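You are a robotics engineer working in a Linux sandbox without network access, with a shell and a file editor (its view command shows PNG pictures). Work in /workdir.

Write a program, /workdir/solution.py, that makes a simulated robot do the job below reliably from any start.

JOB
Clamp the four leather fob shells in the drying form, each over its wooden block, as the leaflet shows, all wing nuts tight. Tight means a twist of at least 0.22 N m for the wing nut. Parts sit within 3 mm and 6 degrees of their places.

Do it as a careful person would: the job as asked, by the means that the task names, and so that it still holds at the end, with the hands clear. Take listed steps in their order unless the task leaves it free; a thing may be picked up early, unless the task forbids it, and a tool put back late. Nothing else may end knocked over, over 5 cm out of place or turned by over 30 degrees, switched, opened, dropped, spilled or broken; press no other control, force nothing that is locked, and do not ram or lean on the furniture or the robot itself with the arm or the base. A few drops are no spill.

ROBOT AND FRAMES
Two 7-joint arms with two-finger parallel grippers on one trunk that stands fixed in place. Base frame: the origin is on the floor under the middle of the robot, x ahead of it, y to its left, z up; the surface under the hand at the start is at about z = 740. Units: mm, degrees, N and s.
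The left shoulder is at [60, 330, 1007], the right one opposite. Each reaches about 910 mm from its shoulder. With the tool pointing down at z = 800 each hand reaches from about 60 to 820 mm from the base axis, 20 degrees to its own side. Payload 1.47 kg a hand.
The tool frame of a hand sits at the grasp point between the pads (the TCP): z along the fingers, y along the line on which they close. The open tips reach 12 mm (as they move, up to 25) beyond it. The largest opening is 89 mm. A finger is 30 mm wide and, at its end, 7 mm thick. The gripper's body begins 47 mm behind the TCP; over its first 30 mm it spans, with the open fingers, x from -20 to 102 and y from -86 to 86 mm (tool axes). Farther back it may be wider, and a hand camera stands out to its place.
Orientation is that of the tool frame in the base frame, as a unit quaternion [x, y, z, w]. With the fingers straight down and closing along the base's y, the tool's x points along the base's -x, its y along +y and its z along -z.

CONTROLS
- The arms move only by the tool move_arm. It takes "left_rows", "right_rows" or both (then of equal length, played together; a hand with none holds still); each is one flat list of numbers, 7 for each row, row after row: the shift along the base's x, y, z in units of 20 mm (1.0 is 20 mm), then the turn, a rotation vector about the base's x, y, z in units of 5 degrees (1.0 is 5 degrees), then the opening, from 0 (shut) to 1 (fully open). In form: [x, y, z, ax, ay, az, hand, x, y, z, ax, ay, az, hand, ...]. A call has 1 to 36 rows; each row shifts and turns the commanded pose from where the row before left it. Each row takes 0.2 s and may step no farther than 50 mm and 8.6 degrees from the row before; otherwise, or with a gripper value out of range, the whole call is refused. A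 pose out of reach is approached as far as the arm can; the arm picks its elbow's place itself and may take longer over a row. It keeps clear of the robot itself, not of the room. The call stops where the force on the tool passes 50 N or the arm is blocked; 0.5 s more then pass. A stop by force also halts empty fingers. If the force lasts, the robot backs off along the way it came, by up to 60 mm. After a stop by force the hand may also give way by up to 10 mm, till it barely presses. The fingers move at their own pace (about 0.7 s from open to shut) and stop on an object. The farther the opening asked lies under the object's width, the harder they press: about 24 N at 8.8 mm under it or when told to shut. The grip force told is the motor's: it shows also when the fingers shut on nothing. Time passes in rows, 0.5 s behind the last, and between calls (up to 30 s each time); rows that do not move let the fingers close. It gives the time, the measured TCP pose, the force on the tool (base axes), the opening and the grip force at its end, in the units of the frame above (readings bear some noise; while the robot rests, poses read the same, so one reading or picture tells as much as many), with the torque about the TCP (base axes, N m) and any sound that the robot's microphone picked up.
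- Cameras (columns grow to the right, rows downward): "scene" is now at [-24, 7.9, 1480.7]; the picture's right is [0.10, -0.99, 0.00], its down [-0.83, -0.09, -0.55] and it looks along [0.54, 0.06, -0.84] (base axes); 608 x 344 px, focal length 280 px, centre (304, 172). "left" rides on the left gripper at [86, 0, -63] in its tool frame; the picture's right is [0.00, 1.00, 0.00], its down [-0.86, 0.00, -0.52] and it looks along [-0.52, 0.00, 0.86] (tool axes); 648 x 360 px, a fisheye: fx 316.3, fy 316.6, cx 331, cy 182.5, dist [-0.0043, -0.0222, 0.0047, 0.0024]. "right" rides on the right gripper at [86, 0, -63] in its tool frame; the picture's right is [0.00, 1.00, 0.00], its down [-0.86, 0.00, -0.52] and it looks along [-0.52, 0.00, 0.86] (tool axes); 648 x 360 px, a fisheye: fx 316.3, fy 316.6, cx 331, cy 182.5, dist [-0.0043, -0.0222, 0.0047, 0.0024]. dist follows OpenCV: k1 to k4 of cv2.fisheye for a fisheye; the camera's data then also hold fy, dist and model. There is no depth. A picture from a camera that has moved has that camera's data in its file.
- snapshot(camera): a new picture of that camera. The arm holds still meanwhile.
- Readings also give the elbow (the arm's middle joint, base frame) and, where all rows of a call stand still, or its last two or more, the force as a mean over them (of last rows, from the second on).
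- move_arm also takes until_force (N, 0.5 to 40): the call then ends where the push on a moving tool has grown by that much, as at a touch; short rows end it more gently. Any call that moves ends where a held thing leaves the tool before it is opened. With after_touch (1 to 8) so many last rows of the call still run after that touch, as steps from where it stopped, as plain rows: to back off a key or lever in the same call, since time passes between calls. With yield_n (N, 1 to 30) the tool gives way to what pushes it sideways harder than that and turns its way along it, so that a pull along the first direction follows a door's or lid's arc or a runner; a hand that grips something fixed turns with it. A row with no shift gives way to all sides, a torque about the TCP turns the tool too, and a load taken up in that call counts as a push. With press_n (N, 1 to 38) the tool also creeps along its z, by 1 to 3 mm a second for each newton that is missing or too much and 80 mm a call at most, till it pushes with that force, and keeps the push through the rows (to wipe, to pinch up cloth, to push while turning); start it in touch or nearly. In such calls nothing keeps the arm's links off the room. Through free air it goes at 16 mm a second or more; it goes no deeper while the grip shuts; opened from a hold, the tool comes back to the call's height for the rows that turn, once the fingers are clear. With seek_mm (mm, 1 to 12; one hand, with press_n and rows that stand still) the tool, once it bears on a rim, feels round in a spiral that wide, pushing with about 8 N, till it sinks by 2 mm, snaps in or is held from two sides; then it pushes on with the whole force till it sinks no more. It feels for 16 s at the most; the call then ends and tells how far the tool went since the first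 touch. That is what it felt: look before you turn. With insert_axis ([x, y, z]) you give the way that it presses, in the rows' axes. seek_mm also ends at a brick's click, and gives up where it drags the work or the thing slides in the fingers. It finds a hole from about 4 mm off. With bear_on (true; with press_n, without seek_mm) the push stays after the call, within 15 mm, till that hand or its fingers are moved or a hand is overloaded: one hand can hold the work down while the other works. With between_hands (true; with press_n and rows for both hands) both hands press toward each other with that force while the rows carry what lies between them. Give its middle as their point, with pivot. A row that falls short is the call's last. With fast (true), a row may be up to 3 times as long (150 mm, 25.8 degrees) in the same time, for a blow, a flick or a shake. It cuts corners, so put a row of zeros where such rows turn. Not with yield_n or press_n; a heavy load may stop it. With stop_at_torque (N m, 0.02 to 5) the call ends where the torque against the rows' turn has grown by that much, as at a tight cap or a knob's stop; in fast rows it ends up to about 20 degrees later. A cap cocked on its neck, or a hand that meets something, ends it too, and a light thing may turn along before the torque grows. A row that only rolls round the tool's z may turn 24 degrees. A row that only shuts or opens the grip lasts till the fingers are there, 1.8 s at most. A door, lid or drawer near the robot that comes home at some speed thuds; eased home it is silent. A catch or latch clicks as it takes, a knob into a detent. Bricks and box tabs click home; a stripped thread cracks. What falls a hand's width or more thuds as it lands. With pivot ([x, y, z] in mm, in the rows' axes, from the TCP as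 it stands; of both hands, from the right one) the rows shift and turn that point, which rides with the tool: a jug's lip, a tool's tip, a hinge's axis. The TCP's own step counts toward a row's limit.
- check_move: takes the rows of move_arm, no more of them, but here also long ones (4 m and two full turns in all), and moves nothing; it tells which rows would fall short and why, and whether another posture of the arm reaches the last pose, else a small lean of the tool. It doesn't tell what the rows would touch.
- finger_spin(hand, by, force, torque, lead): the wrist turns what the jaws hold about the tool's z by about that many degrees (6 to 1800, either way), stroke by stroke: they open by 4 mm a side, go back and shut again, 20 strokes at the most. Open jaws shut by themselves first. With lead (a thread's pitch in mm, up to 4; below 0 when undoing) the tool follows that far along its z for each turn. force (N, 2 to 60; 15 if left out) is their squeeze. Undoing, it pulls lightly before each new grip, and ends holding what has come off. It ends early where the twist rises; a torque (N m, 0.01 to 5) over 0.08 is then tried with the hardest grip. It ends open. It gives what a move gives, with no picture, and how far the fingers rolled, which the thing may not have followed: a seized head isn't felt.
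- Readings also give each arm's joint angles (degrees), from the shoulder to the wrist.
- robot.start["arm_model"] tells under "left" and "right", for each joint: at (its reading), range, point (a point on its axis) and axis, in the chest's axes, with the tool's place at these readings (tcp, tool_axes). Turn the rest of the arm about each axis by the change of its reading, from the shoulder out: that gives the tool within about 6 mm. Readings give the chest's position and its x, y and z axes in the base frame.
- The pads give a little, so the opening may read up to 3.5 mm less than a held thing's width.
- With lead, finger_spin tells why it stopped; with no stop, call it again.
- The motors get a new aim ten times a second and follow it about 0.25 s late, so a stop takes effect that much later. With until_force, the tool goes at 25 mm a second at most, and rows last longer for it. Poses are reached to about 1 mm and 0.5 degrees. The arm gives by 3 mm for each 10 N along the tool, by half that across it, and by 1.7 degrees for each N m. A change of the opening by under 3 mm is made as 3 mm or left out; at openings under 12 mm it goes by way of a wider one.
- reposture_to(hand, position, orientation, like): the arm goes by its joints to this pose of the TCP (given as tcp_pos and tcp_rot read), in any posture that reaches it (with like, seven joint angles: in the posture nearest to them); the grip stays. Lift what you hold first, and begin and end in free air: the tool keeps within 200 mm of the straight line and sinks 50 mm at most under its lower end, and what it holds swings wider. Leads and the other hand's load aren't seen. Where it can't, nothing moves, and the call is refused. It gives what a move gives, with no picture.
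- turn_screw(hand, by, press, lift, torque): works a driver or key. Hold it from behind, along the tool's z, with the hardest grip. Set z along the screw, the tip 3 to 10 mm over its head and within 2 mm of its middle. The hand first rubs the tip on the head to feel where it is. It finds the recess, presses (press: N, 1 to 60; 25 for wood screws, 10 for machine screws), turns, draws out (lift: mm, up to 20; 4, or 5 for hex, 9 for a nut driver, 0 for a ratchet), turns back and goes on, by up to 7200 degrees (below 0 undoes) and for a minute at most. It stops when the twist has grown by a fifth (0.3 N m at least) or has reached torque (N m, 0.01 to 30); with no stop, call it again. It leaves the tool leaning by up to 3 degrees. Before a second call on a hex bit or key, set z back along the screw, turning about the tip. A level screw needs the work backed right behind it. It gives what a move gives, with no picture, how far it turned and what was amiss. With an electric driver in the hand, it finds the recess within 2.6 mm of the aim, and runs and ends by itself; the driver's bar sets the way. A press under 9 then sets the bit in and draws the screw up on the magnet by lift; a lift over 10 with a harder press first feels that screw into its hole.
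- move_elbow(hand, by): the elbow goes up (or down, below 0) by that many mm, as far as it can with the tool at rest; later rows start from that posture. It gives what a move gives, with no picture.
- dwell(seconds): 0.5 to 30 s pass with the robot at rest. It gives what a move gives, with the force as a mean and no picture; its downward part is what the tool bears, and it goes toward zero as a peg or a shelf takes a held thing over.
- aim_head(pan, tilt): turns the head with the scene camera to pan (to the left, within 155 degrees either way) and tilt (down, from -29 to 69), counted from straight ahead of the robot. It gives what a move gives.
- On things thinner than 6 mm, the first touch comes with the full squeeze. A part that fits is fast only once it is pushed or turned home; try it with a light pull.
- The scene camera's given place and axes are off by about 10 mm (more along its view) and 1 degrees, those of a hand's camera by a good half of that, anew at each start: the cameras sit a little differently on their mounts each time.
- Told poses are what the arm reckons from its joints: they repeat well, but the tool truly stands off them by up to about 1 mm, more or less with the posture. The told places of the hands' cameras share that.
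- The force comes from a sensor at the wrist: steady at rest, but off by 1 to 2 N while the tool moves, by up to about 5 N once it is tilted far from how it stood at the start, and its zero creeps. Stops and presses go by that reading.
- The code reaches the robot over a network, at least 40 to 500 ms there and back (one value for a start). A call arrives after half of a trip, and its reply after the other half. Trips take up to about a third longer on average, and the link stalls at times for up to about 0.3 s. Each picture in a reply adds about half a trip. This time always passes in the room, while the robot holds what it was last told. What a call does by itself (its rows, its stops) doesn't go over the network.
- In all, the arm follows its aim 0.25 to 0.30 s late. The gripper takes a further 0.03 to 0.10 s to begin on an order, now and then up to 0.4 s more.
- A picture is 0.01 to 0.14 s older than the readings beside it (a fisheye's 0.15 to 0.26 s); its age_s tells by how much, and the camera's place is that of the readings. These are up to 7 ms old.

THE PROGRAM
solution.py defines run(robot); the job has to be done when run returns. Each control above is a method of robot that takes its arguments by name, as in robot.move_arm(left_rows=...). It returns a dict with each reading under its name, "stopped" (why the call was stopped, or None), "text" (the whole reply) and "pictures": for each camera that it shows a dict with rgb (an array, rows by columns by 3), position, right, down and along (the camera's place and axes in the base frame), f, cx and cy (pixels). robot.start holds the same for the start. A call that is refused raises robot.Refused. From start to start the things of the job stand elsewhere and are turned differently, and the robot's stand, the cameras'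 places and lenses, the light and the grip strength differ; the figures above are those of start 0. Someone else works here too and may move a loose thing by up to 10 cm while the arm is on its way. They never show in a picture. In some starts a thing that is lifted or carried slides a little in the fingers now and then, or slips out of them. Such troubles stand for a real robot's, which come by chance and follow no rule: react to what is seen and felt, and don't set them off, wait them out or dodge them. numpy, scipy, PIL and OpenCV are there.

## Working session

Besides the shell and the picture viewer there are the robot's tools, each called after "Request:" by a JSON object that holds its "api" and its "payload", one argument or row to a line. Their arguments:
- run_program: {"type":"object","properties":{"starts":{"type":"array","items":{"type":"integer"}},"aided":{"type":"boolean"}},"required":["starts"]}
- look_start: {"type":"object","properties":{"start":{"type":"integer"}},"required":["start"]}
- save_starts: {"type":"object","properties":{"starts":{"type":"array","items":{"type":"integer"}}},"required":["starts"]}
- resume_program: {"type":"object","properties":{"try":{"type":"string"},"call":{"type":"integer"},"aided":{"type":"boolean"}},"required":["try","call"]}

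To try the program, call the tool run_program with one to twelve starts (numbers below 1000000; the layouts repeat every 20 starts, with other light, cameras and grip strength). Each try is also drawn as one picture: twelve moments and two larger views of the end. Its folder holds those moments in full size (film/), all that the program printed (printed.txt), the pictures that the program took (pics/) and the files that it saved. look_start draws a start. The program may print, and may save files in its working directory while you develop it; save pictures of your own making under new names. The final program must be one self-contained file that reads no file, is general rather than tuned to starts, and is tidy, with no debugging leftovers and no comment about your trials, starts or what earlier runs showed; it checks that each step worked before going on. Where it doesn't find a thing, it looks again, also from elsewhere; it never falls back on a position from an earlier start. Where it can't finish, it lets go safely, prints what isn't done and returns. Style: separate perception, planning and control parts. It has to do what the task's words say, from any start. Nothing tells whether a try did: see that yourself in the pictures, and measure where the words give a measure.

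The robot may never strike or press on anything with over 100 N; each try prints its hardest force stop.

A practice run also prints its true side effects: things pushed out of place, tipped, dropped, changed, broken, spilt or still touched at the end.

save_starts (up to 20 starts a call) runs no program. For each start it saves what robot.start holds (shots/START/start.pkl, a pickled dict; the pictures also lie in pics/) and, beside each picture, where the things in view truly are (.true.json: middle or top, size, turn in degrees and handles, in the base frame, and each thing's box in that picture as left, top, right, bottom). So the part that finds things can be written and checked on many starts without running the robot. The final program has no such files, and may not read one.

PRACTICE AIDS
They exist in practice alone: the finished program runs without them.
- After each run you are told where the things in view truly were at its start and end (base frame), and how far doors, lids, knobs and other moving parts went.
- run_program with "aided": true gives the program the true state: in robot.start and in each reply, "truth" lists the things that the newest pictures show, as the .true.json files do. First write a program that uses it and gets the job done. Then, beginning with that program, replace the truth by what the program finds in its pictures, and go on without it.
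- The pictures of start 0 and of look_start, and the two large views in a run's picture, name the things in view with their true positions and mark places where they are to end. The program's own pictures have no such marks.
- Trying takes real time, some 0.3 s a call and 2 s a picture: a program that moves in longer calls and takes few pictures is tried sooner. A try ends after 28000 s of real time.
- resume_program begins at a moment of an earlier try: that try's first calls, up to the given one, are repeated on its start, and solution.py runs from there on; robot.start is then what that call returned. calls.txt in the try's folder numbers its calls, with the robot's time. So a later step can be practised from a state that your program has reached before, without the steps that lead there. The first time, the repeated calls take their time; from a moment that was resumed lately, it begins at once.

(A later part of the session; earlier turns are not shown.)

```bash
cd /workdir; ls; ls runs | tail -15; for s in 100 101 102 103 104 105 106 107 108 109 110 111; do echo -n "$s: "; tail -1 runs/013_start$s/log.txt; done; wc -l src/*.py
```

```text
__pycache__
build.py
core_dev.py
dev.py
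e1.py
e2.py
e3.py
explore_lib.py
kin_test.py
lib.py
mk.sh
mont.py
par0.pkl
pics
runs
shots
solution.py
src
src_old
src_v1
start0
t1.py
t10.py
t11.py
t12.py
t13.py
t14.py
t15.py
t16.py
t17.py
t18.py
t19.py
t2.py
t20.py
t21.py
t22.py
t23.py
t24.py
t25.py
t3.py
t30.py
t31.py
t32.py
t33.py
t34.py
t35.py
t4.py
t5.py
t6.py
t7.py
t8.py
t9.py
v
x
012_start22
012_start25
012_start27
013_start100
013_start101
013_start102
013_start103
013_start104
013_start105
013_start106
013_start107
013_start108
013_start109
013_start110
013_start111
100: [439 748] END real 1477.1498522758484
101: [888 1760] END real 6453.073554515839
102: [540 935] END real 2822.402017354965
103: [565 1007] END real 2704.2173624038696
104: [822 1689] END real 5888.105300426483
105: [303 629] END real 957.8557884693146
106: [749 1247] END real 5122.996062040329
107: [928 1468] END real 5959.265310049057
108: [947 1621] END real 6461.698205709457
109: [953 1982] END real 6474.991261482239
110: [958 2047] END real 7301.059052705765
111: [25 71] END real 150.74765849113464
  106 src/a_geometry.py
  266 src/b_shapes.py
  486 src/c_perception.py
  388 src/d_planning.py
  117 src/e_control.py
  560 src/f_job.py
 1923 total
```

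```bash
cd /workdir; cat src/a_geometry.py src/b_shapes.py
```

```text
"""Clamp four leather fob shells in the drying form.

The leaflet's order: blocks on their pins, shells over the blocks, clamp frame, washers, wing nuts.
Parts of this file: geometry, shapes, perception, planning, control, the job.
Units are mm, degrees and N. A pose is a 4 x 4 matrix in the base frame unless said otherwise.
"""
import contextlib
import copy
import functools
import itertools
from dataclasses import dataclass

import cv2
import numpy as np
from scipy.spatial.transform import Rotation

# ======================================================================================
# Geometry
# ======================================================================================

X, Y, Z = np.eye(3)


def turn(axis, degrees):
    return Rotation.from_rotvec(np.radians(degrees) * np.asarray(axis, float)).as_matrix()


def from_rotvec(degrees):
    return cv2.Rodrigues(np.radians(np.asarray(degrees, float)))[0]


def to_rotvec(rotation):
    return np.degrees(Rotation.from_matrix(rotation).as_rotvec())


def pose(place=(0, 0, 0), rotation=None):
    result = np.eye(4)
    result[:3, 3] = place
    if rotation is not None:
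        result[:3, :3] = rotation
    return result


def level_pose(x, y, z, yaw=0.0):
    return pose((x, y, z), turn(Z, yaw))


def inverse(T):
    return pose(-T[:3, :3].T @ T[:3, 3], T[:3, :3].T)


def carry(T, points):
    return np.asarray(points, float) @ T[:3, :3].T + T[:3, 3]


def shifted(T, shift):
    return pose(T[:3, 3] + shift, T[:3, :3])


def nudged(T, step):
    """T shifted by step[:3] and turned about its origin by step[3:], both along the outer axes."""
    return pose(T[:3, 3] + step[:3], from_rotvec(step[3:6]) @ T[:3, :3])


def difference(to, start):
    """The step that takes start to `to`, as nudged() reads it."""
    return np.r_[to[:3, 3] - start[:3, 3], to_rotvec(to[:3, :3] @ start[:3, :3].T)]


def norm(vector):
    return float(np.linalg.norm(vector))


def unit(vectors):
    return np.divide(vectors, np.linalg.norm(vectors, axis=-1, keepdims=True) + 1e-12)


def wrap(degrees):
    return (degrees + 180.0) % 360.0 - 180.0


def azimuth(vector):
    return float(np.degrees(np.arctan2(vector[1], vector[0])))


def heading_vector(degrees):
    return turn(Z, degrees)[:, 0]


def angle_between(a, b):
    return float(np.degrees(np.arccos(np.clip(unit(a) @ unit(b), -1, 1))))


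def tilt(T):
    return angle_between(T[:3, 2], Z)


def swing(a, b):
    """The smallest rotation that takes direction a to direction b."""
    return turn(unit(np.cross(a, b) + 1e-6 * X), angle_between(a, b))


def apart(A, B):
    """Level distance between two poses."""
    return norm(A[:2, 3] - B[:2, 3])



# ======================================================================================
# Shapes: what the parts look like and where they belong
# ======================================================================================

# Kinds of edge: a body's outline, the rim of a bright face, an engraved line, a corner of polished metal,
# a dark hole, a shaded wall.
OUTLINE, RIM, LINE, GLINT, HOLE, SHADE = range(6)


def outline(circles, grow=0.0, step=2.5):
    """Points and outward normals round the convex hull of circles (x, y, r), given anticlockwise."""
    circles = np.array(circles, float)
    sides = [0.0]
    if len(circles) > 1:
        runs = np.roll(circles, -1, 0) - circles
        sides = np.arctan2(runs[:, 1], runs[:, 0]) - np.arccos(-runs[:, 2] / np.hypot(runs[:, 0], runs[:, 1]))
    points, normals = [], []
    for i, (x, y, r) in enumerate(circles):
        sweep = (sides[i] - sides[i - 1]) % (2 * np.pi) or 2 * np.pi
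        count = int(max(sweep * r / step, sweep * 3) + 1)
        angles = sides[i - 1] + sweep * (np.arange(count) + 0.5) / count
        normals.append(np.c_[np.cos(angles), np.sin(angles)])
        points.append((x, y) + (r + grow) * normals[-1])
        if len(circles) > 1:
            side = np.array([np.cos(sides[i]), np.sin(sides[i])])
            ends = [c[:2] + (c[2] + grow) * side for c in (circles[i], circles[(i + 1) % len(circles)])]
            count = int(norm(ends[1] - ends[0]) / step + 1)
            points.append(np.linspace(*ends, 2 * count + 1)[1::2])
            normals.append(np.tile(side, (count, 1)))
    return np.vstack(points), np.vstack(normals)


def oblong(length, width, radius):
    corners = ((1, 1), (-1, 1), (-1, -1), (1, -1))
    return [(i * (length / 2 - radius), j * (width / 2 - radius), radius) for i, j in corners]


def disc(radius, x=0.0, y=0.0):
    return [(x, y, radius)]


def placed(circles, T):
    return [(*carry(T, (x, y, 0))[:2], r) for x, y, r in circles]


def at_height(points, z):
    return np.c_[points, np.full(len(points), z)]


def solid(circles, profile):
    """A convex body as a stack of outlines; the profile lists (height, growth)."""
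    return np.vstack([at_height(outline(circles, grow)[0], z) for z, grow in profile])


def box(xs, ys, zs, step=1000.0):
    """The corners of a box, or points all through it at about the given step."""
    runs = [np.linspace(low, high, int(np.ceil((high - low) / step)) + 1) for low, high in (xs, ys, zs)]
    return np.array(list(itertools.product(*runs)))


def domed(bottom, top, fillet, grow=0.0):
    angles = np.radians([0, 20, 40, 60, 75, 90])
    return [(bottom, grow)] + [(top - fillet * (1 - np.sin(a)), grow - fillet * (1 - np.cos(a))) for a in angles]


def mark(circles, z, style, grow=0.0, face=1, cut_out=False, step=2.5, axes=np.eye(3)):
    """An edge round a flat face, as rows of point, outward direction, the face's normal, and style."""
    points, normals = outline(circles, grow, step)
    vectors = at_height(points, z), at_height(-normals if cut_out else normals, 0), at_height(0 * points, face)
    return np.column_stack([rows @ axes.T for rows in vectors] + [np.full(len(points), style)])


@dataclass(eq=False)
class Shape:
    """Convex bodies, the edges that show on them, and how the thing lies and is held."""

    name: str
    colour: np.ndarray
    bodies: list
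    marks: list = ()
    drawn: list = None  # The bodies whose outlines show; all, if left out.
    dome: np.ndarray = None  # A body that shows dark against the others too.
    sunk_to: float = -np.inf  # No outline shows below this height.
    period: float = 360  # It looks the same after this turn about its z.
    usual_sides: tuple = ((0, 0, -1),)  # The sides on which it is laid out,
    other_sides: tuple = ()  # and those on which it may land.
    topple: float = 70  # Let go at this tilt or less, it falls upright.
    waist: tuple = (0, 0, 0)  # The point between the pads,
    grip_height: float = 0  # the height of the fingertips over its foot,
    closings: tuple = ((90, 0),)  # and the headings along which the fingers may close, with their costs.

    def __post_init__(self):
        self.drawn = self.bodies if self.drawn is None else self.drawn
        self.marks = np.vstack([np.zeros((0, 10)), *self.marks])
        self.points = np.vstack(self.bodies)
        self.middle = (self.points.min(0) + self.points.max(0)) / 2
        self.radius = np.linalg.norm(self.points[:, :2], axis=1).max()

    def bottom(self, T):
        return carry(T, self.points)[:, 2].min()

    def centre(self, T):
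        return carry(T, self.middle)

    def resting(self, rotation, level, place=(0, 0)):
        """The pose in which the shape, so turned, rests on that level with its middle over the place."""
        T = pose(-rotation @ self.middle, rotation)
        return shifted(T, (place[0], place[1], level - self.bottom(T)))

    def twins(self, T):
        """The poses in which the shape looks just as it does at T."""
        return [T @ level_pose(0, 0, 0, yaw) for yaw in np.arange(0, 360, self.period)]

    def twin_nearest(self, T, other):
        return max(self.twins(T), key=lambda twin: twin[:3, 0] @ other[:3, 0])


# Colours are (log red / green, log green / blue), counted from the colour of the mat.
MAT, GREY, WOOD, TAN, BROWN, BRASS = np.array(
    [(0, 0), (0.19, -0.14), (0.37, 0.21), (0.38, 0.14), (0.54, 0.10), (0.43, 0.62)])

FOOTPRINT = {"square": oblong(52, 33, 7), "oval": [(-10.0, 0, 17.4), (16.6, 0, 13.0)]}
PIN_OFFSET = {"square": 10.0, "oval": 15.0}
PERIOD = {"square": 180, "oval": 360}
WAIST = {"square": (0, 0, 7), "oval": (-8, 0, 7)}
LONG_SIDES = {"square": ((0, 1, 0),), "oval": ((0.17, 1, 0), (0.17, -1, 0))}

# The origin of the base is in the middle of its top face, that of every other shape in its underside.
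BASE_THICKNESS, FLANGE, FRAME_THICKNESS, WASHER_THICKNESS = 16.0, 3.0, 10.0, 4.0
PIN_RADIUS, PIN_HEIGHT, STUD_HEIGHT, BLOCK_HEIGHT, SHELL_HEIGHT = 2.6, 10.0, 29.2, 14.0, 17.0
HUB_RADIUS, HUB_HEIGHT, WING_SPAN, LEAD_IN, THREAD_PITCH = 8.3, 11.0, 38.0, 5.0, 1.25
FRAME_TOP = FLANGE + FRAME_THICKNESS
WASHER_TOP = FRAME_TOP + WASHER_THICKNESS
SEATS = [("oval", level_pose(44, -34, 0)), ("square", level_pose(45, 34, 0)),
         ("oval", level_pose(-44, 34, 0, 180)), ("square", level_pose(-45, -34, 0))]
STUDS = [(108, 45), (-108, -45), (108, -45), (-108, 45)]


def block_shape(form):
    marks = [mark(disc(3.1, x), z, HOLE, face=face, step=1.0)
             for x in (-PIN_OFFSET[form], PIN_OFFSET[form]) for z, face in ((BLOCK_HEIGHT, 1), (0, -1))]
    return Shape(form + " block", WOOD, [solid(FOOTPRINT[form], domed(0, BLOCK_HEIGHT, 5.3))], marks,
                 period=PERIOD[form], other_sides=((0, 0, 1), *LONG_SIDES[form]),
                 waist=WAIST[form], grip_height=3.5, closings=((90, 0), (0, 3)))


def shell_shape(form):
    flange = solid(FOOTPRINT[form], [(0, 13.1), (FLANGE, 13.1)])
    dome = solid(FOOTPRINT[form], [(FLANGE, 4.3)] + domed(FLANGE, SHELL_HEIGHT, 8.0, 3.0))
    hollow = mark(FOOTPRINT[form], 0, HOLE, grow=0.5, face=-1)
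    return Shape(form + " shell", BROWN if form == "square" else TAN, [flange, dome], [hollow], dome=dome,
                 period=PERIOD[form], other_sides=((0, 0, 1),), topple=73,
                 waist=WAIST[form], grip_height=1.0, closings=((90, 0), (0, 3)))


def stud_body(x, y):
    return solid(disc(3.9, x, y), [(0, 0), (STUD_HEIGHT - 0.8, 0), (STUD_HEIGHT, -0.7)])


def base_shape():
    plate = oblong(260, 150, 0.3)
    pins = [solid(placed(disc(PIN_RADIUS, x), seat), domed(0, PIN_HEIGHT, 1.5))
            for form, seat in SEATS for x in (-PIN_OFFSET[form], PIN_OFFSET[form])]
    marks = [mark(plate, 0, RIM, step=3.0)] + [mark(placed(FOOTPRINT[form], seat), 0, LINE) for form, seat in SEATS]
    bodies = [solid(plate, [(-BASE_THICKNESS, 0), (0, 0)])] + pins + [stud_body(x, y) for x, y in STUDS]
    return Shape("base", GREY, bodies, marks, drawn=pins, period=180)


def frame_shape():
    plate, top = oblong(250, 135, 7.7), FRAME_THICKNESS
    knob = solid(disc(10.5), [(top, -2), (top + 13, 0), (top + 28, 0)])
    marks = [mark(plate, top, RIM, step=3.0)]
    marks += [mark(placed(FOOTPRINT[form], seat), top, RIM, grow=4.6, cut_out=True) for form, seat in SEATS]
    marks += [mark(disc(4.6, x, y), top, RIM, cut_out=True) for x, y in STUDS]
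    return Shape("frame", GREY, [solid(plate, [(0, 0), (top, 0)]), knob], marks, drawn=[], period=180,
                 grip_height=top + 5, closings=((90, 0), (60, 2), (120, 2), (0, 4)))


def washer_shape():
    body = solid(disc(12.1), [(0, -0.4), (0.5, 0), (WASHER_THICKNESS - 0.5, 0), (WASHER_THICKNESS, -0.4)])
    holes = [mark(disc(4.5), z, HOLE, face=face, step=1.0) for z, face in ((WASHER_THICKNESS, 1), (0, -1))]
    return Shape("washer", BRASS, [body], holes, period=30, grip_height=-1.5,
                 closings=tuple((heading, 0) for heading in range(0, 180, 30)))


def nut_shape():
    wing = np.array([(7, 3.2), (10.6, 3.2), (17.3, 9.8), (19, 13), (19, 19.4), (16.6, 22), (12.4, 22),
                     (10.4, 20.5), (6.4, 11.5)])
    wings = [np.vstack([np.c_[side * wing[:, 0], np.full(len(wing), y), wing[:, 1]] for y in (-1.7, 1.7)])
             for side in (-1, 1)]
    hub = solid(disc(HUB_RADIUS), [(0, 0), (HUB_HEIGHT, -0.2)])
    ends = [mark(disc(radius), z, GLINT, face=face, cut_out=radius < 5, step=1.2)
            for radius in (4.3, HUB_RADIUS - 0.3) for z, face in ((HUB_HEIGHT - 0.3, 1), (0, -1))]
    flanks = np.vstack([mark(at_height(wing, 0), 1.7 * face, GLINT, face=face, axes=turn(Z, yaw) @ turn(X, 90))
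                        for face in (1, -1) for yaw in (0, 180)])
    marks = ends + [flanks[np.abs(flanks[:, 0]) > HUB_RADIUS]]
    return Shape("wing nut", GREY, [hub] + wings, marks, period=180,
                 usual_sides=((0, 0, -1), (0, 1, 0), (0, 1, 0.6)), other_sides=((0, 0, 1),), topple=28,
                 waist=(0, 0, 16), grip_height=8.0, closings=((0, 0),))


def leaflet_shape():
    """A sheet that leans back on a prop; the origin is in the middle of its foot, and x points behind it."""
    half, run, height, depth = 212, 153, 265, 205
    sheet = np.array([(x, y, z) for y in (-half, half) for x, z in ((0, 0), (run, height))], float)
    slices = [box((run * low, depth), (-half, half), (height * low, height * (low + 0.025)))
              for low in np.arange(0, 1, 0.025)]
    return Shape("leaflet", GREY, slices, drawn=[sheet])


BLOCK = {form: block_shape(form) for form in FOOTPRINT}
SHELL = {form: shell_shape(form) for form in FOOTPRINT}
BASE, FRAME, WASHER, NUT, LEAFLET = base_shape(), frame_shape(), washer_shape(), nut_shape(), leaflet_shape()
STUD = Shape("stud", GREY, [stud_body(0, 0)], [mark(disc(3.2), STUD_HEIGHT, OUTLINE, step=1.0)], sunk_to=WASHER_TOP + 2)
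FITTINGS = Shape("pins and studs", GREY, BASE.bodies[1:])
SMALL_PARTS = [*BLOCK.values(), *SHELL.values(), WASHER, NUT]


@dataclass(eq=False)
class Place:
    """Where a part belongs in the base's frame, and how far over that it meets what guides it."""

    shape: Shape
    pose: np.ndarray
    entry: float
    on_stud: bool = False

    def poses(self):
        return (WASHER if self.on_stud else self.shape).twins(self.pose)


STEPS = {
    "blocks": [Place(BLOCK[form], seat, PIN_HEIGHT) for form, seat in SEATS],
    "shells": [Place(SHELL[form], seat, BLOCK_HEIGHT) for form, seat in SEATS],
    "frame": [Place(FRAME, level_pose(0, 0, FLANGE), STUD_HEIGHT - FLANGE)],
    "washers": [Place(WASHER, level_pose(x, y, FRAME_TOP), STUD_HEIGHT - FRAME_TOP, True) for x, y in STUDS],
    "wing nuts": [Place(NUT, level_pose(x, y, STUD_HEIGHT - LEAD_IN), LEAD_IN, True) for x, y in STUDS],
}

FULL_GAP = 88.8


def fingertip(gap):
    """How far the tips reach beyond the TCP: the fingers swing on arms."""
    return float(np.interp(gap, (0, 18, 27, 40, 53, 71, 89), (24.4, 25.2, 25.0, 24.1, 22.5, 18.3, 12.3)))


@functools.lru_cache(None)
def finger_bodies(gap, step=1000.0):
    """The two fingers in the tool frame."""
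    tip, half = fingertip(gap), gap / 2
    finger = [box((-15, 15), (half, half + 7), (tip - 24, tip), step),
              box((-15, 15), (half, half + 13), (tip - 52, tip - 22), 2 * step),
              box((-18, 18), (max(half - 12, 0), half + 24), (-50, tip - 50), 3 * step)]
    return finger + [body * (1, -1, 1) for body in finger]


def finger_points(gap):
    return np.vstack(finger_bodies(round(gap), 5.0))


# The hand behind its fingers, in the tool frame: linkage, camera, palm and wrist.
HAND_POINTS = np.vstack([box((-20, 20), (-78, 78), (-85, -47), 16), box((62, 102), (-24, 24), (-90, -47), 12),
                         box((-42, 42), (-68, 68), (-150, -85), 22), box((-50, 50), (-50, 50), (-300, -150), 25)])
```

```bash
cd /workdir; cat src/d_planning.py src/e_control.py
```

```text
# ======================================================================================
# Planning: where there is room, how a part is held, and the way there
# ======================================================================================

SIDES = {"left": 1, "right": -1}
SHOULDER = {side: np.array([60.0, 330.0 * sign, 1007.0]) for side, sign in SIDES.items()}
UPPER_ARM, FOREARM, WRIST_OFFSET, HAND_LENGTH, PEDESTAL_RADIUS = 297.7, 351.2, 76.0, 247.0, 85.0
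WRIST_POINTS = box((-45, 45), (-45, 45), (-62, 0), 45)
FINGERS_DOWN = np.diag([1.0, -1.0, -1.0])
TABLE_HEIGHT, WALL_HEIGHT = 740.0, 2000.0
UPRIGHT = 35  # A part that is tilted less than this stands on its foot.
LEAN_RANGE = (-20, 85)
DETOUR = 60.0  # The cost of putting a part down to take it anew.
ROW_SHIFT, ROW_TURN = 45.0, 8.0


def hand_pose(place, facing, lean=0.0):
    """Fingers down, with the camera on the side `facing`. A lean swings the fingers to that side."""
    return pose(place, turn(Z, facing) @ FINGERS_DOWN @ turn(Y, lean))


def facing_of(tool):
    return azimuth(tool[:3, 1]) + 90


def bearing(side, place):
    return azimuth(np.asarray(place)[:2] - SHOULDER[side][:2])


def twist_of(side, tool):
    """How far the hand is turned from facing away from its shoulder."""
    return wrap(facing_of(tool) - bearing(side, tool[:3, 3]))


def posture(side, tool):
    """With the elbow up: how near the arm is to its limits of reach, bend and roll (1 is at them), and its wrist."""
    along = tool[:3, 2]
    root = tool[:3, 3] - HAND_LENGTH * along - SHOULDER[side]
    offset = unit(root * (1, 1, 0))
    for _ in range(4):
        wrist = root - WRIST_OFFSET * offset
        stretch = norm(wrist)
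        cosine = (FOREARM ** 2 + stretch ** 2 - UPPER_ARM ** 2) / (2 * FOREARM * stretch)
        slope = np.arcsin(wrist[2] / stretch) - np.arccos(min(cosine, 1)) - np.radians(12.75)
        forearm = unit(wrist * (1, 1, 0)) * np.cos(slope) + Z * np.sin(slope)
        offset = unit(forearm - along * (forearm @ along))
    bend, roll = angle_between(forearm, along), azimuth(offset @ tool[:3, :3]) * SIDES[side]
    loads = [(stretch - 560) / 78, (220 - stretch) / 95, (45 - bend) / 27, (roll - 90) / 78, (-roll - 90) / 62]
    return np.maximum(loads, 0), SHOULDER[side] + wrist


@dataclass
class Hold:
    """A part between the fingers: its pose in the tool frame, and its width there."""

    shape: Shape
    grip: np.ndarray
    width: float

    def tool_for(self, T):
        return T @ inverse(self.grip)

    @property
    def points(self):
        return carry(self.grip, box(*zip(self.shape.points.min(0), self.shape.points.max(0)), 10))

    @property
    def upright(self):
        """Whether the part stands about upright when the fingers point down."""
        return angle_between(self.grip[:3, 2], -Z) < UPRIGHT

    def put_down_leans(self):
        """Leans of the hand at which the part, let go, ends upright, or else on its side, or else as it is.

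        Yields the detours that are then needed in all, and the leans with their costs.
        """
        up = self.grip[:3, 2]
        righting = (np.degrees(np.arctan2(up[0], -up[2])) + 110) % 360 - 110
        for detours, wanted, slack in ((1, righting, self.shape.topple), (2, righting - 90, 20)):
            leans = np.unique(np.clip(wanted - np.linspace(0, slack, 5), *LEAN_RANGE))
            leans = [(lean, 8 * ((wanted - lean) / slack) ** 2) for lean in leans if abs(wanted - lean) < slack + 0.1]
            if leans and abs(up[1]) < 0.5:
                yield detours, leans
        yield 3, [(0.0, 0.0)]


class World:
    """What is known of the table and the things on it."""

    def __init__(self):
        self.table = TABLE_HEIGHT
        self.grid = Grid((-150, -1100), (1400, 1100), 3.0)
        self.ground = np.full((self.grid.rows, self.grid.columns), UNKNOWN_HEIGHT, np.float32)
        self.walls = np.zeros_like(self.ground)
        self.base = self.leaflet = None
        self.loose = []  # Sightings of the parts that are yet to be fitted.
        self.fitted = {}  # For each filled place, its part's pose in the base's frame.

    def fitted_things(self):
        return [(place.shape, self.base @ T) for place, T in self.fitted.items()]

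    def things(self, without=None):
        large = [(shape, T) for shape, T in ((BASE, self.base), (LEAFLET, self.leaflet)) if T is not None]
        return large + self.fitted_things() + [(s.shape, s.pose) for s in self.loose if s is not without]

    def fence_in(self, corners):
        """Take all beyond the table's sides and far edge for a wall, and mark the arms' pedestals."""
        normals = edge_normals(corners)
        normals *= np.sign(((corners - corners.mean(0)) * normals).sum(1, keepdims=True))
        places = self.grid.all_places(0)[..., :2]
        for corner, normal in zip(corners, normals):
            if normal[0] > normals[:, 0].min():
                self.walls[(places - corner) @ normal > -10] = WALL_HEIGHT
        for shoulder in SHOULDER.values():
            self.walls[np.linalg.norm(places - shoulder[:2], axis=2) < PEDESTAL_RADIUS] = WALL_HEIGHT

    def map_ground(self, view):
        heights, known = ground_heights(view, self.grid, self.table, self.things())
        sight = self.grid.all_places(self.table) - view.eye
        known &= np.linalg.norm(sight[..., :2], axis=2) < -1.7 * sight[..., 2]
        self.ground[known] = heights[known]

    def note(self, sightings):
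        """Take in newly seen loose parts. Of two accounts of one spot, the clearer stays."""
        fitted = [Sighting(shape, T) for shape, T in self.fitted_things()]
        new = [s for s in sightings if not any(s.shape is f.shape and norm(s.centre - f.centre) < 6 for f in fitted)]
        self.loose = distinct(new + self.loose)

    def forget(self, part):
        self.loose = [s for s in self.loose if s is not part]

    def level_under(self, point):
        """The height of the table there, or of the form."""
        if np.all(np.abs(carry(inverse(self.base), point)[:2]) < BASE.points.max(0)[:2]):
            return self.base[2, 3] + FRAME_TOP * (STEPS["frame"][0] in self.fitted)
        return self.table + BOARD_HEIGHT / 2


class Relief:
    """The heights of all that a hand might meet: `close` for the fingers, `wide` with a margin all round."""

    def __init__(self, world, without=None):
        self.world, self.grid = world, world.grid
        things = np.zeros_like(world.ground)
        bodies = [carry(T, body) for shape, T in world.things(without) for body in shape.bodies]
        for body in sorted(bodies, key=lambda points: points[:, 2].max()):
            fill_hull(things, self.grid.pixels(body), float(body[:, 2].max() - world.table))
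        self.close = world.table + np.maximum(things, np.minimum(world.ground, BOARD_HEIGHT))
        self.wide = world.table + cv2.dilate(np.maximum.reduce([things, world.ground, world.walls]), round_kernel(7))

    def room(self, points, heights):
        cells = np.clip(np.round(self.grid.pixels(points)).astype(int), 0, (self.grid.columns - 1, self.grid.rows - 1))
        return (points[:, 2] - heights[cells[:, 1], cells[:, 0]]).min()

    def arm_room(self, tool, wrist, more_points=np.zeros((0, 3))):
        return self.room(np.vstack([carry(tool, HAND_POINTS), carry(tool, more_points), wrist + WRIST_POINTS]), self.wide)

    def cost(self, side, tool):
        """How awkward the pose is for the arm; infinite if it is out of reach or there is no room for the hand."""
        loads, wrist = posture(side, tool)
        other_shoulder = SHOULDER[side] * (1, -1, 1)
        crowded = SIDES[side] * tool[1, 3] < -230 or norm((tool[:3, 3] - other_shoulder)[:2]) < 280
        room = self.arm_room(tool, wrist) if loads.max() <= 1 and not crowded else -1
        return loads.sum() + 20 * np.sum(loads ** 5) + max(25 - room, 0) / 3 if room >= 0 else np.inf

    def free_spots(self, radius, spacing=14):
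        """Places on the mat with nothing within the radius."""
        distance = cv2.distanceTransform((self.wide <= self.world.table).astype(np.uint8), cv2.DIST_L2, 3)
        rows, columns = np.nonzero(distance[::spacing, ::spacing] * self.grid.cell > radius)
        return self.grid.places(np.c_[columns, rows] * spacing)


def cheapest(options):
    """Of tuples that begin with a cost, the cheapest that is possible, or None."""
    return min((option for option in options if option[0] < np.inf), key=lambda option: option[0], default=None)


def rows_between(a, b):
    step = difference(b, a)
    return int(np.ceil(max(norm(step[:3]) / ROW_SHIFT, norm(step[3:]) / ROW_TURN)))


def blend(side, start, goal):
    """Poses from start to goal that keep off the shoulder and never wind the wrist through its limit."""
    ends = (start, goal)
    twists = np.array([twist_of(side, T) for T in ends])
    leans = np.array([to_rotvec(hand_pose(0, facing_of(T))[:3, :3].T @ T[:3, :3]) for T in ends])
    inner = min(280, *(norm(T[:2, 3] - SHOULDER[side][:2]) for T in ends))
    turned = abs(twists[1] - twists[0] + wrap(bearing(side, goal[:3, 3]) - bearing(side, start[:3, 3])))
    count = max(rows_between(start, goal), int(np.hypot(turned, norm(leans[1] - leans[0])) / ROW_TURN + 1))
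    poses = []
    for share in np.linspace(0, 1, count + 1):
        weights = np.array([1 - share, share])
        place = weights @ [start[:3, 3], goal[:3, 3]]
        outward = (place - SHOULDER[side]) * (1, 1, 0)
        place += unit(outward) * max(inner - norm(outward), 0)
        poses.append(hand_pose(place, bearing(side, place) + weights @ twists) @ pose(0, from_rotvec(weights @ leans)))
    return poses


def drawn_in(side, tool, by):
    """The pose with the fingers straight down, nearer to the shoulder by that much."""
    outward = (tool[:3, 3] - SHOULDER[side]) * (1, 1, 0)
    return hand_pose(tool[:3, 3] - unit(outward) * min(by, norm(outward) - 280), facing_of(tool))


def route(side, start, goal, carried, relief, margin=15.0):
    """Poses that take the tool and the carried points up, across and down again."""
    allowed = max(1.05, *(posture(side, T)[0].max() for T in (start, goal)))
    ceiling = max(start[2, 3], goal[2, 3], relief.world.table + 260)
    options = []
    for by in (None, 0, 120, 260):
        stations = [start, goal] if by is None else [start, drawn_in(side, start, by), drawn_in(side, goal, by), goal]
        way = [T for a, b in zip(stations, stations[1:]) for T in blend(side, a, b)]
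        needs = np.array([T[2, 3] + margin - relief.arm_room(T, posture(side, T)[1], carried) for T in way])
        level = needs[needs <= ceiling].max(initial=0)
        way = [shifted(T, Z * max(level - T[2, 3], 0)) for T in way]
        faults = np.sum(needs > ceiling) + sum(posture(side, T)[0].max() > allowed for T in way)
        options.append((100 * faults + len(way) + level / 20, way))
    way = cheapest(options)[1]
    rise = way[:1] * 2 if rows_between(start, way[0]) and way[0][2, 3] > start[2, 3] + 2 else []
    descent = [way[-1], goal] if way[-1][2, 3] > goal[2, 3] + 2 else [goal]
    return rise + way[1:-1] + (way[-1:] if len(descent) > 1 else []) + descent


def parking(side, relief):
    """A pose that leaves the form and the scene camera's view free."""
    headings = SIDES[side] * np.arange(25, -6, -10)
    poses = [hand_pose((*(SHOULDER[side] + 400 * heading_vector(h))[:2], 980), h) for h in headings]
    beside = box((-60, 60), (-130, 130), (0, 0), 20)
    return next((T for T in poses if relief.room(carry(T, beside), relief.wide) > 0), poses[-1])


def aimed(target, distance, facing, lean):
    """The tool's pose when its camera looks at the target from that distance."""
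    camera = hand_pose(0, facing, lean) @ CAMERA_MOUNT
    return hand_pose(np.asarray(target) - camera[:3, 3] - distance * camera[:3, 2], facing, lean)


def viewpoint(side, relief, target, distance, facing, lean=0.0):
    """Cost and pose for a look at the target, as near to the facing and lean as is easy, or None."""
    options = []
    for turned, leaned in itertools.product(range(-180, 180, 30), (0, 15, -15, 30, 45)):
        tool = aimed(target, distance, facing + turned, lean + leaned)
        fingers_free = relief.room(carry(tool, finger_points(FULL_GAP)), relief.wide) > 10
        options.append((relief.cost(side, tool) + abs(turned) / 20 + abs(leaned) / 4 if fingers_free else np.inf, tool))
    return cheapest(options)


def side_step(side, relief, tool, distance=75.0):
    """A pose beside this one for a second look."""
    steps = [tool[:3, :3] @ direction * (1, 1, 0) for direction in (Y, -Y, (Y - X) / 1.4, (-Y - X) / 1.4)]
    poses = [shifted(tool, distance * step) for step in steps]
    return (cheapest((relief.cost(side, T) + k / 2, T) for k, T in enumerate(poses)) or (0, tool))[1]


@dataclass
class Grasp:
    side: str
    tool: np.ndarray
    hold: Hold
    opening: float
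    cost: float
    detours: int = 0


def holds(part):
    """Cost, tool pose and width for each way to take the part."""
    shape, T = part.shape, part.pose
    standing, points = tilt(T) < UPRIGHT, carry(T, shape.points)
    if shape in (FRAME, WASHER):
        styles = [(0, 0, 0), (0, 25, 14), (0, -18, 14)] if shape is WASHER and standing else [(0, 0, 0)]
    elif standing:
        styles = [(0, 0, 0), (0.35, 0, 10), (-0.35, 0, 10), (0, 25, 14), (0, -18, 14)]
    else:
        styles = [(0.8 if tilt(T) < 135 else 0, 0, 0), (0.4, -30, 18), (0, 0, 14), (0, 25, 14)]
    closings = [(T[:3, :3] @ heading_vector(heading), cost) for heading, cost in shape.closings]
    closings += [] if standing else [(unit(T[:3, 2] * (1, 1, 0)), 10)] * (tilt(T) < 135)
    for (across, cost), sign, (offset, lean, more) in itertools.product(closings, (1, -1), styles):
        if abs(across[2]) > 0.6:
            continue
        down = -T[:3, 2] if standing else unit(across * across[2] - Z)
        axes = np.column_stack([np.cross(sign * across, down), sign * across, down])
        origin = carry(T, shape.waist if standing else shape.middle)
        local = (points - origin) @ axes
        depth = local[:, 2].max() - (shape.grip_height + FLANGE * (shape.dome is not None) if standing else 0.5)
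        ahead = offset * np.ptp(local[:, 0]) / 2
        between = local[(np.abs(local[:, 0] - ahead) < 15) & (local[:, 2] < depth), 1]
        width = np.ptp(between)
        if width < FULL_GAP - 8:
            tip = pose((ahead, (between.min() + between.max()) / 2, depth - 5 * abs(np.sin(np.radians(lean)))), turn(Y, lean))
            yield cost + more, pose(origin, axes) @ tip @ pose((10 * np.sign(lean), 0, -fingertip(width))), width


def plan_placing(side, hold, place, relief, bias=lambda side, tool: 0):
    """Cost and pose in the base's frame for putting the held part straight into its place, or None."""
    if not hold.upright:
        return None
    tools = [hold.tool_for(relief.world.base @ T) for T in place.poses()]
    return cheapest((relief.cost(side, tool) + bias(side, tool), T) for tool, T in zip(tools, place.poses()))


def stand_off(place, tool):
    """From where a held part is lined up with its place, so that it hides little of what guides it."""
    behind = 12 * heading_vector(facing_of(tool)) if place.on_stud else 90 * X * (place.shape is FRAME)
    return Z * (place.entry + 20) - behind


def plan_grasp(part, place, relief, bias=lambda side, tool: 0):
    """The best way to take the part for this place, or None. The relief leaves the part out."""
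    options = []
    for (cost, tool, width), side in itertools.product(holds(part), SIDES):
        cost += relief.cost(side, tool) + bias(side, tool)
        if cost < np.inf:
            openings = [min(width + spare, FULL_GAP) for spare in (16, 12, 8)]
            rooms = [relief.room(carry(tool, finger_points(gap)), relief.close) for gap in openings]
            cramped, opening = cheapest((2 * k + 0.7 * max(-room, 0) + 4 * max(-room - 5, 0), gap)
                                        for k, (room, gap) in enumerate(zip(rooms, openings)))
            options.append(Grasp(side, tool, Hold(part.shape, inverse(tool) @ part.pose, width), opening, cost + cramped))
    best = None
    for grasp in sorted(options, key=lambda option: option.cost):
        if best is None or grasp.cost < best.cost:
            placing = plan_placing(grasp.side, grasp.hold, place, relief)
            grasp.detours = 0 if placing else next(grasp.hold.put_down_leans())[0]
            grasp.cost += placing[0] if placing else DETOUR * grasp.detours
            best = grasp if best is None or grasp.cost < best.cost else best
    return best


def settled(shape, T, level):
    """How a part that is let go in this pose comes to lie."""
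    up = T[:3, 2]
    lies = Z if tilt(T) < shape.topple + 1 else -Z if tilt(T) > 135 else unit(up * (1, 1, 0))
    return shape.resting(swing(up, lies) @ T[:3, :3], level, shape.centre(T))


def plan_put_down(side, tool, hold, place, relief):
    """The tool's pose for setting the held part on free mat, so that it can be taken better, or None."""
    world, shape, fingers = relief.world, hold.shape, finger_points(hold.width)
    spots = sorted(relief.free_spots(shape.radius + 22),
                   key=lambda spot: norm(spot - tool[:2, 3]) + norm(spot - world.base[:2, 3]))[:40]
    plans = []
    for detours, leans in hold.put_down_leans():
        options = []
        for (lean, cost), spot, twist in itertools.product(leans, spots, range(-140, 141, 20)):
            turned = hand_pose(0, bearing(side, spot) + twist, lean) @ hold.grip
            goal = hold.tool_for(shape.resting(turned[:3, :3], world.table, spot))
            drop = max(world.table - carry(goal, fingers)[:, 2].min(), 0)
            goal = shifted(goal, Z * drop)
            way = (apart(goal, tool) + apart(goal, world.base)) / 150 + abs(twist - twist_of(side, tool)) / 90
            options.append((relief.cost(side, goal) + cost + drop + way, goal))
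        for rank, (cost, goal) in enumerate(sorted(options, key=lambda option: option[0])[:120]):
            if cost == np.inf or (rank > 15 and plans and cheapest(plans)[0] < DETOUR * detours):
                break
            grasp = plan_grasp(Sighting(shape, settled(shape, goal @ hold.grip, world.table)), place, relief)
            plans.append((cost + (grasp.cost if grasp else 5 * DETOUR), goal))
        if plans and cheapest(plans)[0] < DETOUR * detours:
            break
    return cheapest(plans)[1] if plans else None


def turning_pose(stud, facing):
    """The hand on a wing nut; `stud` is the stud's point in the base's top face."""
    return hand_pose(stud + Z * (WASHER_TOP + HUB_HEIGHT + fingertip(WING_SPAN)), facing)


def plan_strokes(place, relief, bias=lambda side, tool: 0):
    """Cost, side and the facing at which the half turns of a wing nut end, or None."""
    stud = carry(relief.world.base, place.pose[:3, 3] * (1, 1, 0))
    options = []
    for side, twist in itertools.product(SIDES, range(-150, -29, 20)):
        sweep = [turning_pose(stud, bearing(side, stud) + twist + more) for more in range(0, 181, 20)]
        options.append((max(relief.cost(side, T) for T in sweep) + bias(side, sweep[0]), side, facing_of(sweep[0])))
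    return cheapest(options)


def plan_pull(world):
    """How far the base has to come toward the robot so that the hands can work at all of its studs."""
    for distance in range(0, 41, 5):
        moved = copy.copy(world)
        moved.base = shifted(world.base, -X * distance)
        relief = Relief(moved)
        plans = [plan_strokes(place, relief) for place in STEPS["wing nuts"]]
        if all(plan and plan[0] < 6 for plan in plans):
            break
    return distance


# ======================================================================================
# Control: the moves of one arm
# ======================================================================================

STILL = np.zeros(6)


class Setback(Exception):
    """A step did not go as planned, but may be tried again."""


class Impasse(Exception):
    """The job cannot go on."""


class Arm:
    """One arm with its hand and camera."""

    def __init__(self, robot, side):
        self.robot, self.side, self.optics = robot, side, Optics()
        self.hold, self.opening = None, FULL_GAP
        self.offset = STILL  # From the told pose to the one that the camera's data give.
        self._read(robot.start)

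    def _read(self, reply):
        place, rotation, self.gap, self.torque = (reply[f"{self.side}_{name}"] for name in
                                                  ("tcp_pos", "tcp_rot", "finger_gap", "ft_torque"))
        self.told = pose(place, Rotation.from_quat(rotation).as_matrix())

    @property
    def pose(self):
        return nudged(self.told, self.offset)

    def _call(self, control, **arguments):
        """Tells why the call was stopped, or None."""
        try:
            reply = getattr(self.robot, control)(**arguments)
        except self.robot.Refused as refusal:
            raise Setback(f"the {self.side} arm refused a move: {refusal}") from refusal
        self._read(reply)
        if self.hold and self.gap < 2:
            name, self.hold = self.hold.shape.name, None
            raise Setback(f"the {name} slipped out of the fingers")
        return reply["stopped"]

    def _play(self, steps, **options):
        for first in range(0, len(steps), 36):
            rows = [float(number) for step in steps[first:first + 36]
                    for number in (*step[:3] / 20, *step[3:] / 5, min(self.opening / FULL_GAP, 1))]
            stopped = self._call("move_arm", **{self.side + "_rows": rows}, **options)
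            if stopped:
                return stopped
        return None

    @property
    def carried(self):
        """Points of the fingers and of what they hold, in the tool frame."""
        if self.hold:
            return np.vstack([finger_points(self.gap), self.hold.points])
        return np.vstack([finger_points(self.gap), finger_points(self.opening)])

    def reposture(self, goal):
        """Go to a pose that faces away from the shoulder, with the elbow up and the wrist unwound."""
        shoulder_turn = -SIDES[self.side] * bearing(self.side, goal[:3, 3])
        self._call("reposture_to", hand=self.side, position=goal[:3, 3].tolist(),
                   orientation=Rotation.from_matrix(goal[:3, :3]).as_quat().tolist(),
                   like=[shoulder_turn, -14, 0, 129, 0, 65, 0])

    def follow(self, poses, within=3.0):
        """Go through the poses in free air, and come to rest within so many mm and degrees of the last."""
        for _ in range(3):
            steps = []
            for start, goal in zip([self.pose] + poses, poses):
                count = max(rows_between(start, goal), 1)
                steps += [difference(goal, start) / count] * count
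            stopped, poses = self._play(steps + [STILL]), poses[-1:]
            miss = np.linalg.norm(difference(poses[0], self.pose).reshape(2, 3), axis=1).max()
            if stopped or miss < within or miss > 25:
                break
        if stopped or miss > within + 2:
            raise Setback(f"the {self.side} arm fell short ({stopped or 'out of reach'})")

    def rise(self, height):
        start = self.pose
        self.follow([shifted(start, Z * up) for up in np.linspace(0, height, int(height / 15) + 2)[1:]], within=10)

    def feel(self, goal, force):
        """Go slowly to the goal. Tells whether a touch ended the move first."""
        step = difference(goal, self.pose)
        count = int(max(norm(step[:3]), norm(step[3:])) / 3 + 1)
        return self._play([step / count] * count, until_force=force) is not None

    def bear_down(self, force, **options):
        self._play([STILL] * 2, press_n=force, insert_axis=[0, 0, -1], **options)

    def grip(self, width):
        """Close the fingers on something of this width, or fail."""
        self.open(0)
        if abs(self.gap - width) > 4.5:
            raise Setback(f"the fingers closed to {self.gap:.0f} mm, not {width:.0f} mm")

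    def open(self, gap):
        self.hold, self.opening = None, gap
        self._play([STILL])

    def roll(self, degrees, pace=22.5, sink=0.0, **options):
        """Turn about the upright tool's axis. Tells whether the move was stopped."""
        count = int(np.clip(np.ceil(abs(degrees) / pace), 1, 36))
        axis = -self.pose[:3, 2]
        return self._play([np.r_[-sink * Z, degrees * axis] / count] * count, **options) is not None

    def look(self):
        view = View(self.robot.snapshot(camera=self.side)["pictures"][self.side], self.optics, self.gap)
        self.offset = difference(view.tool, self.told)
        return view
```

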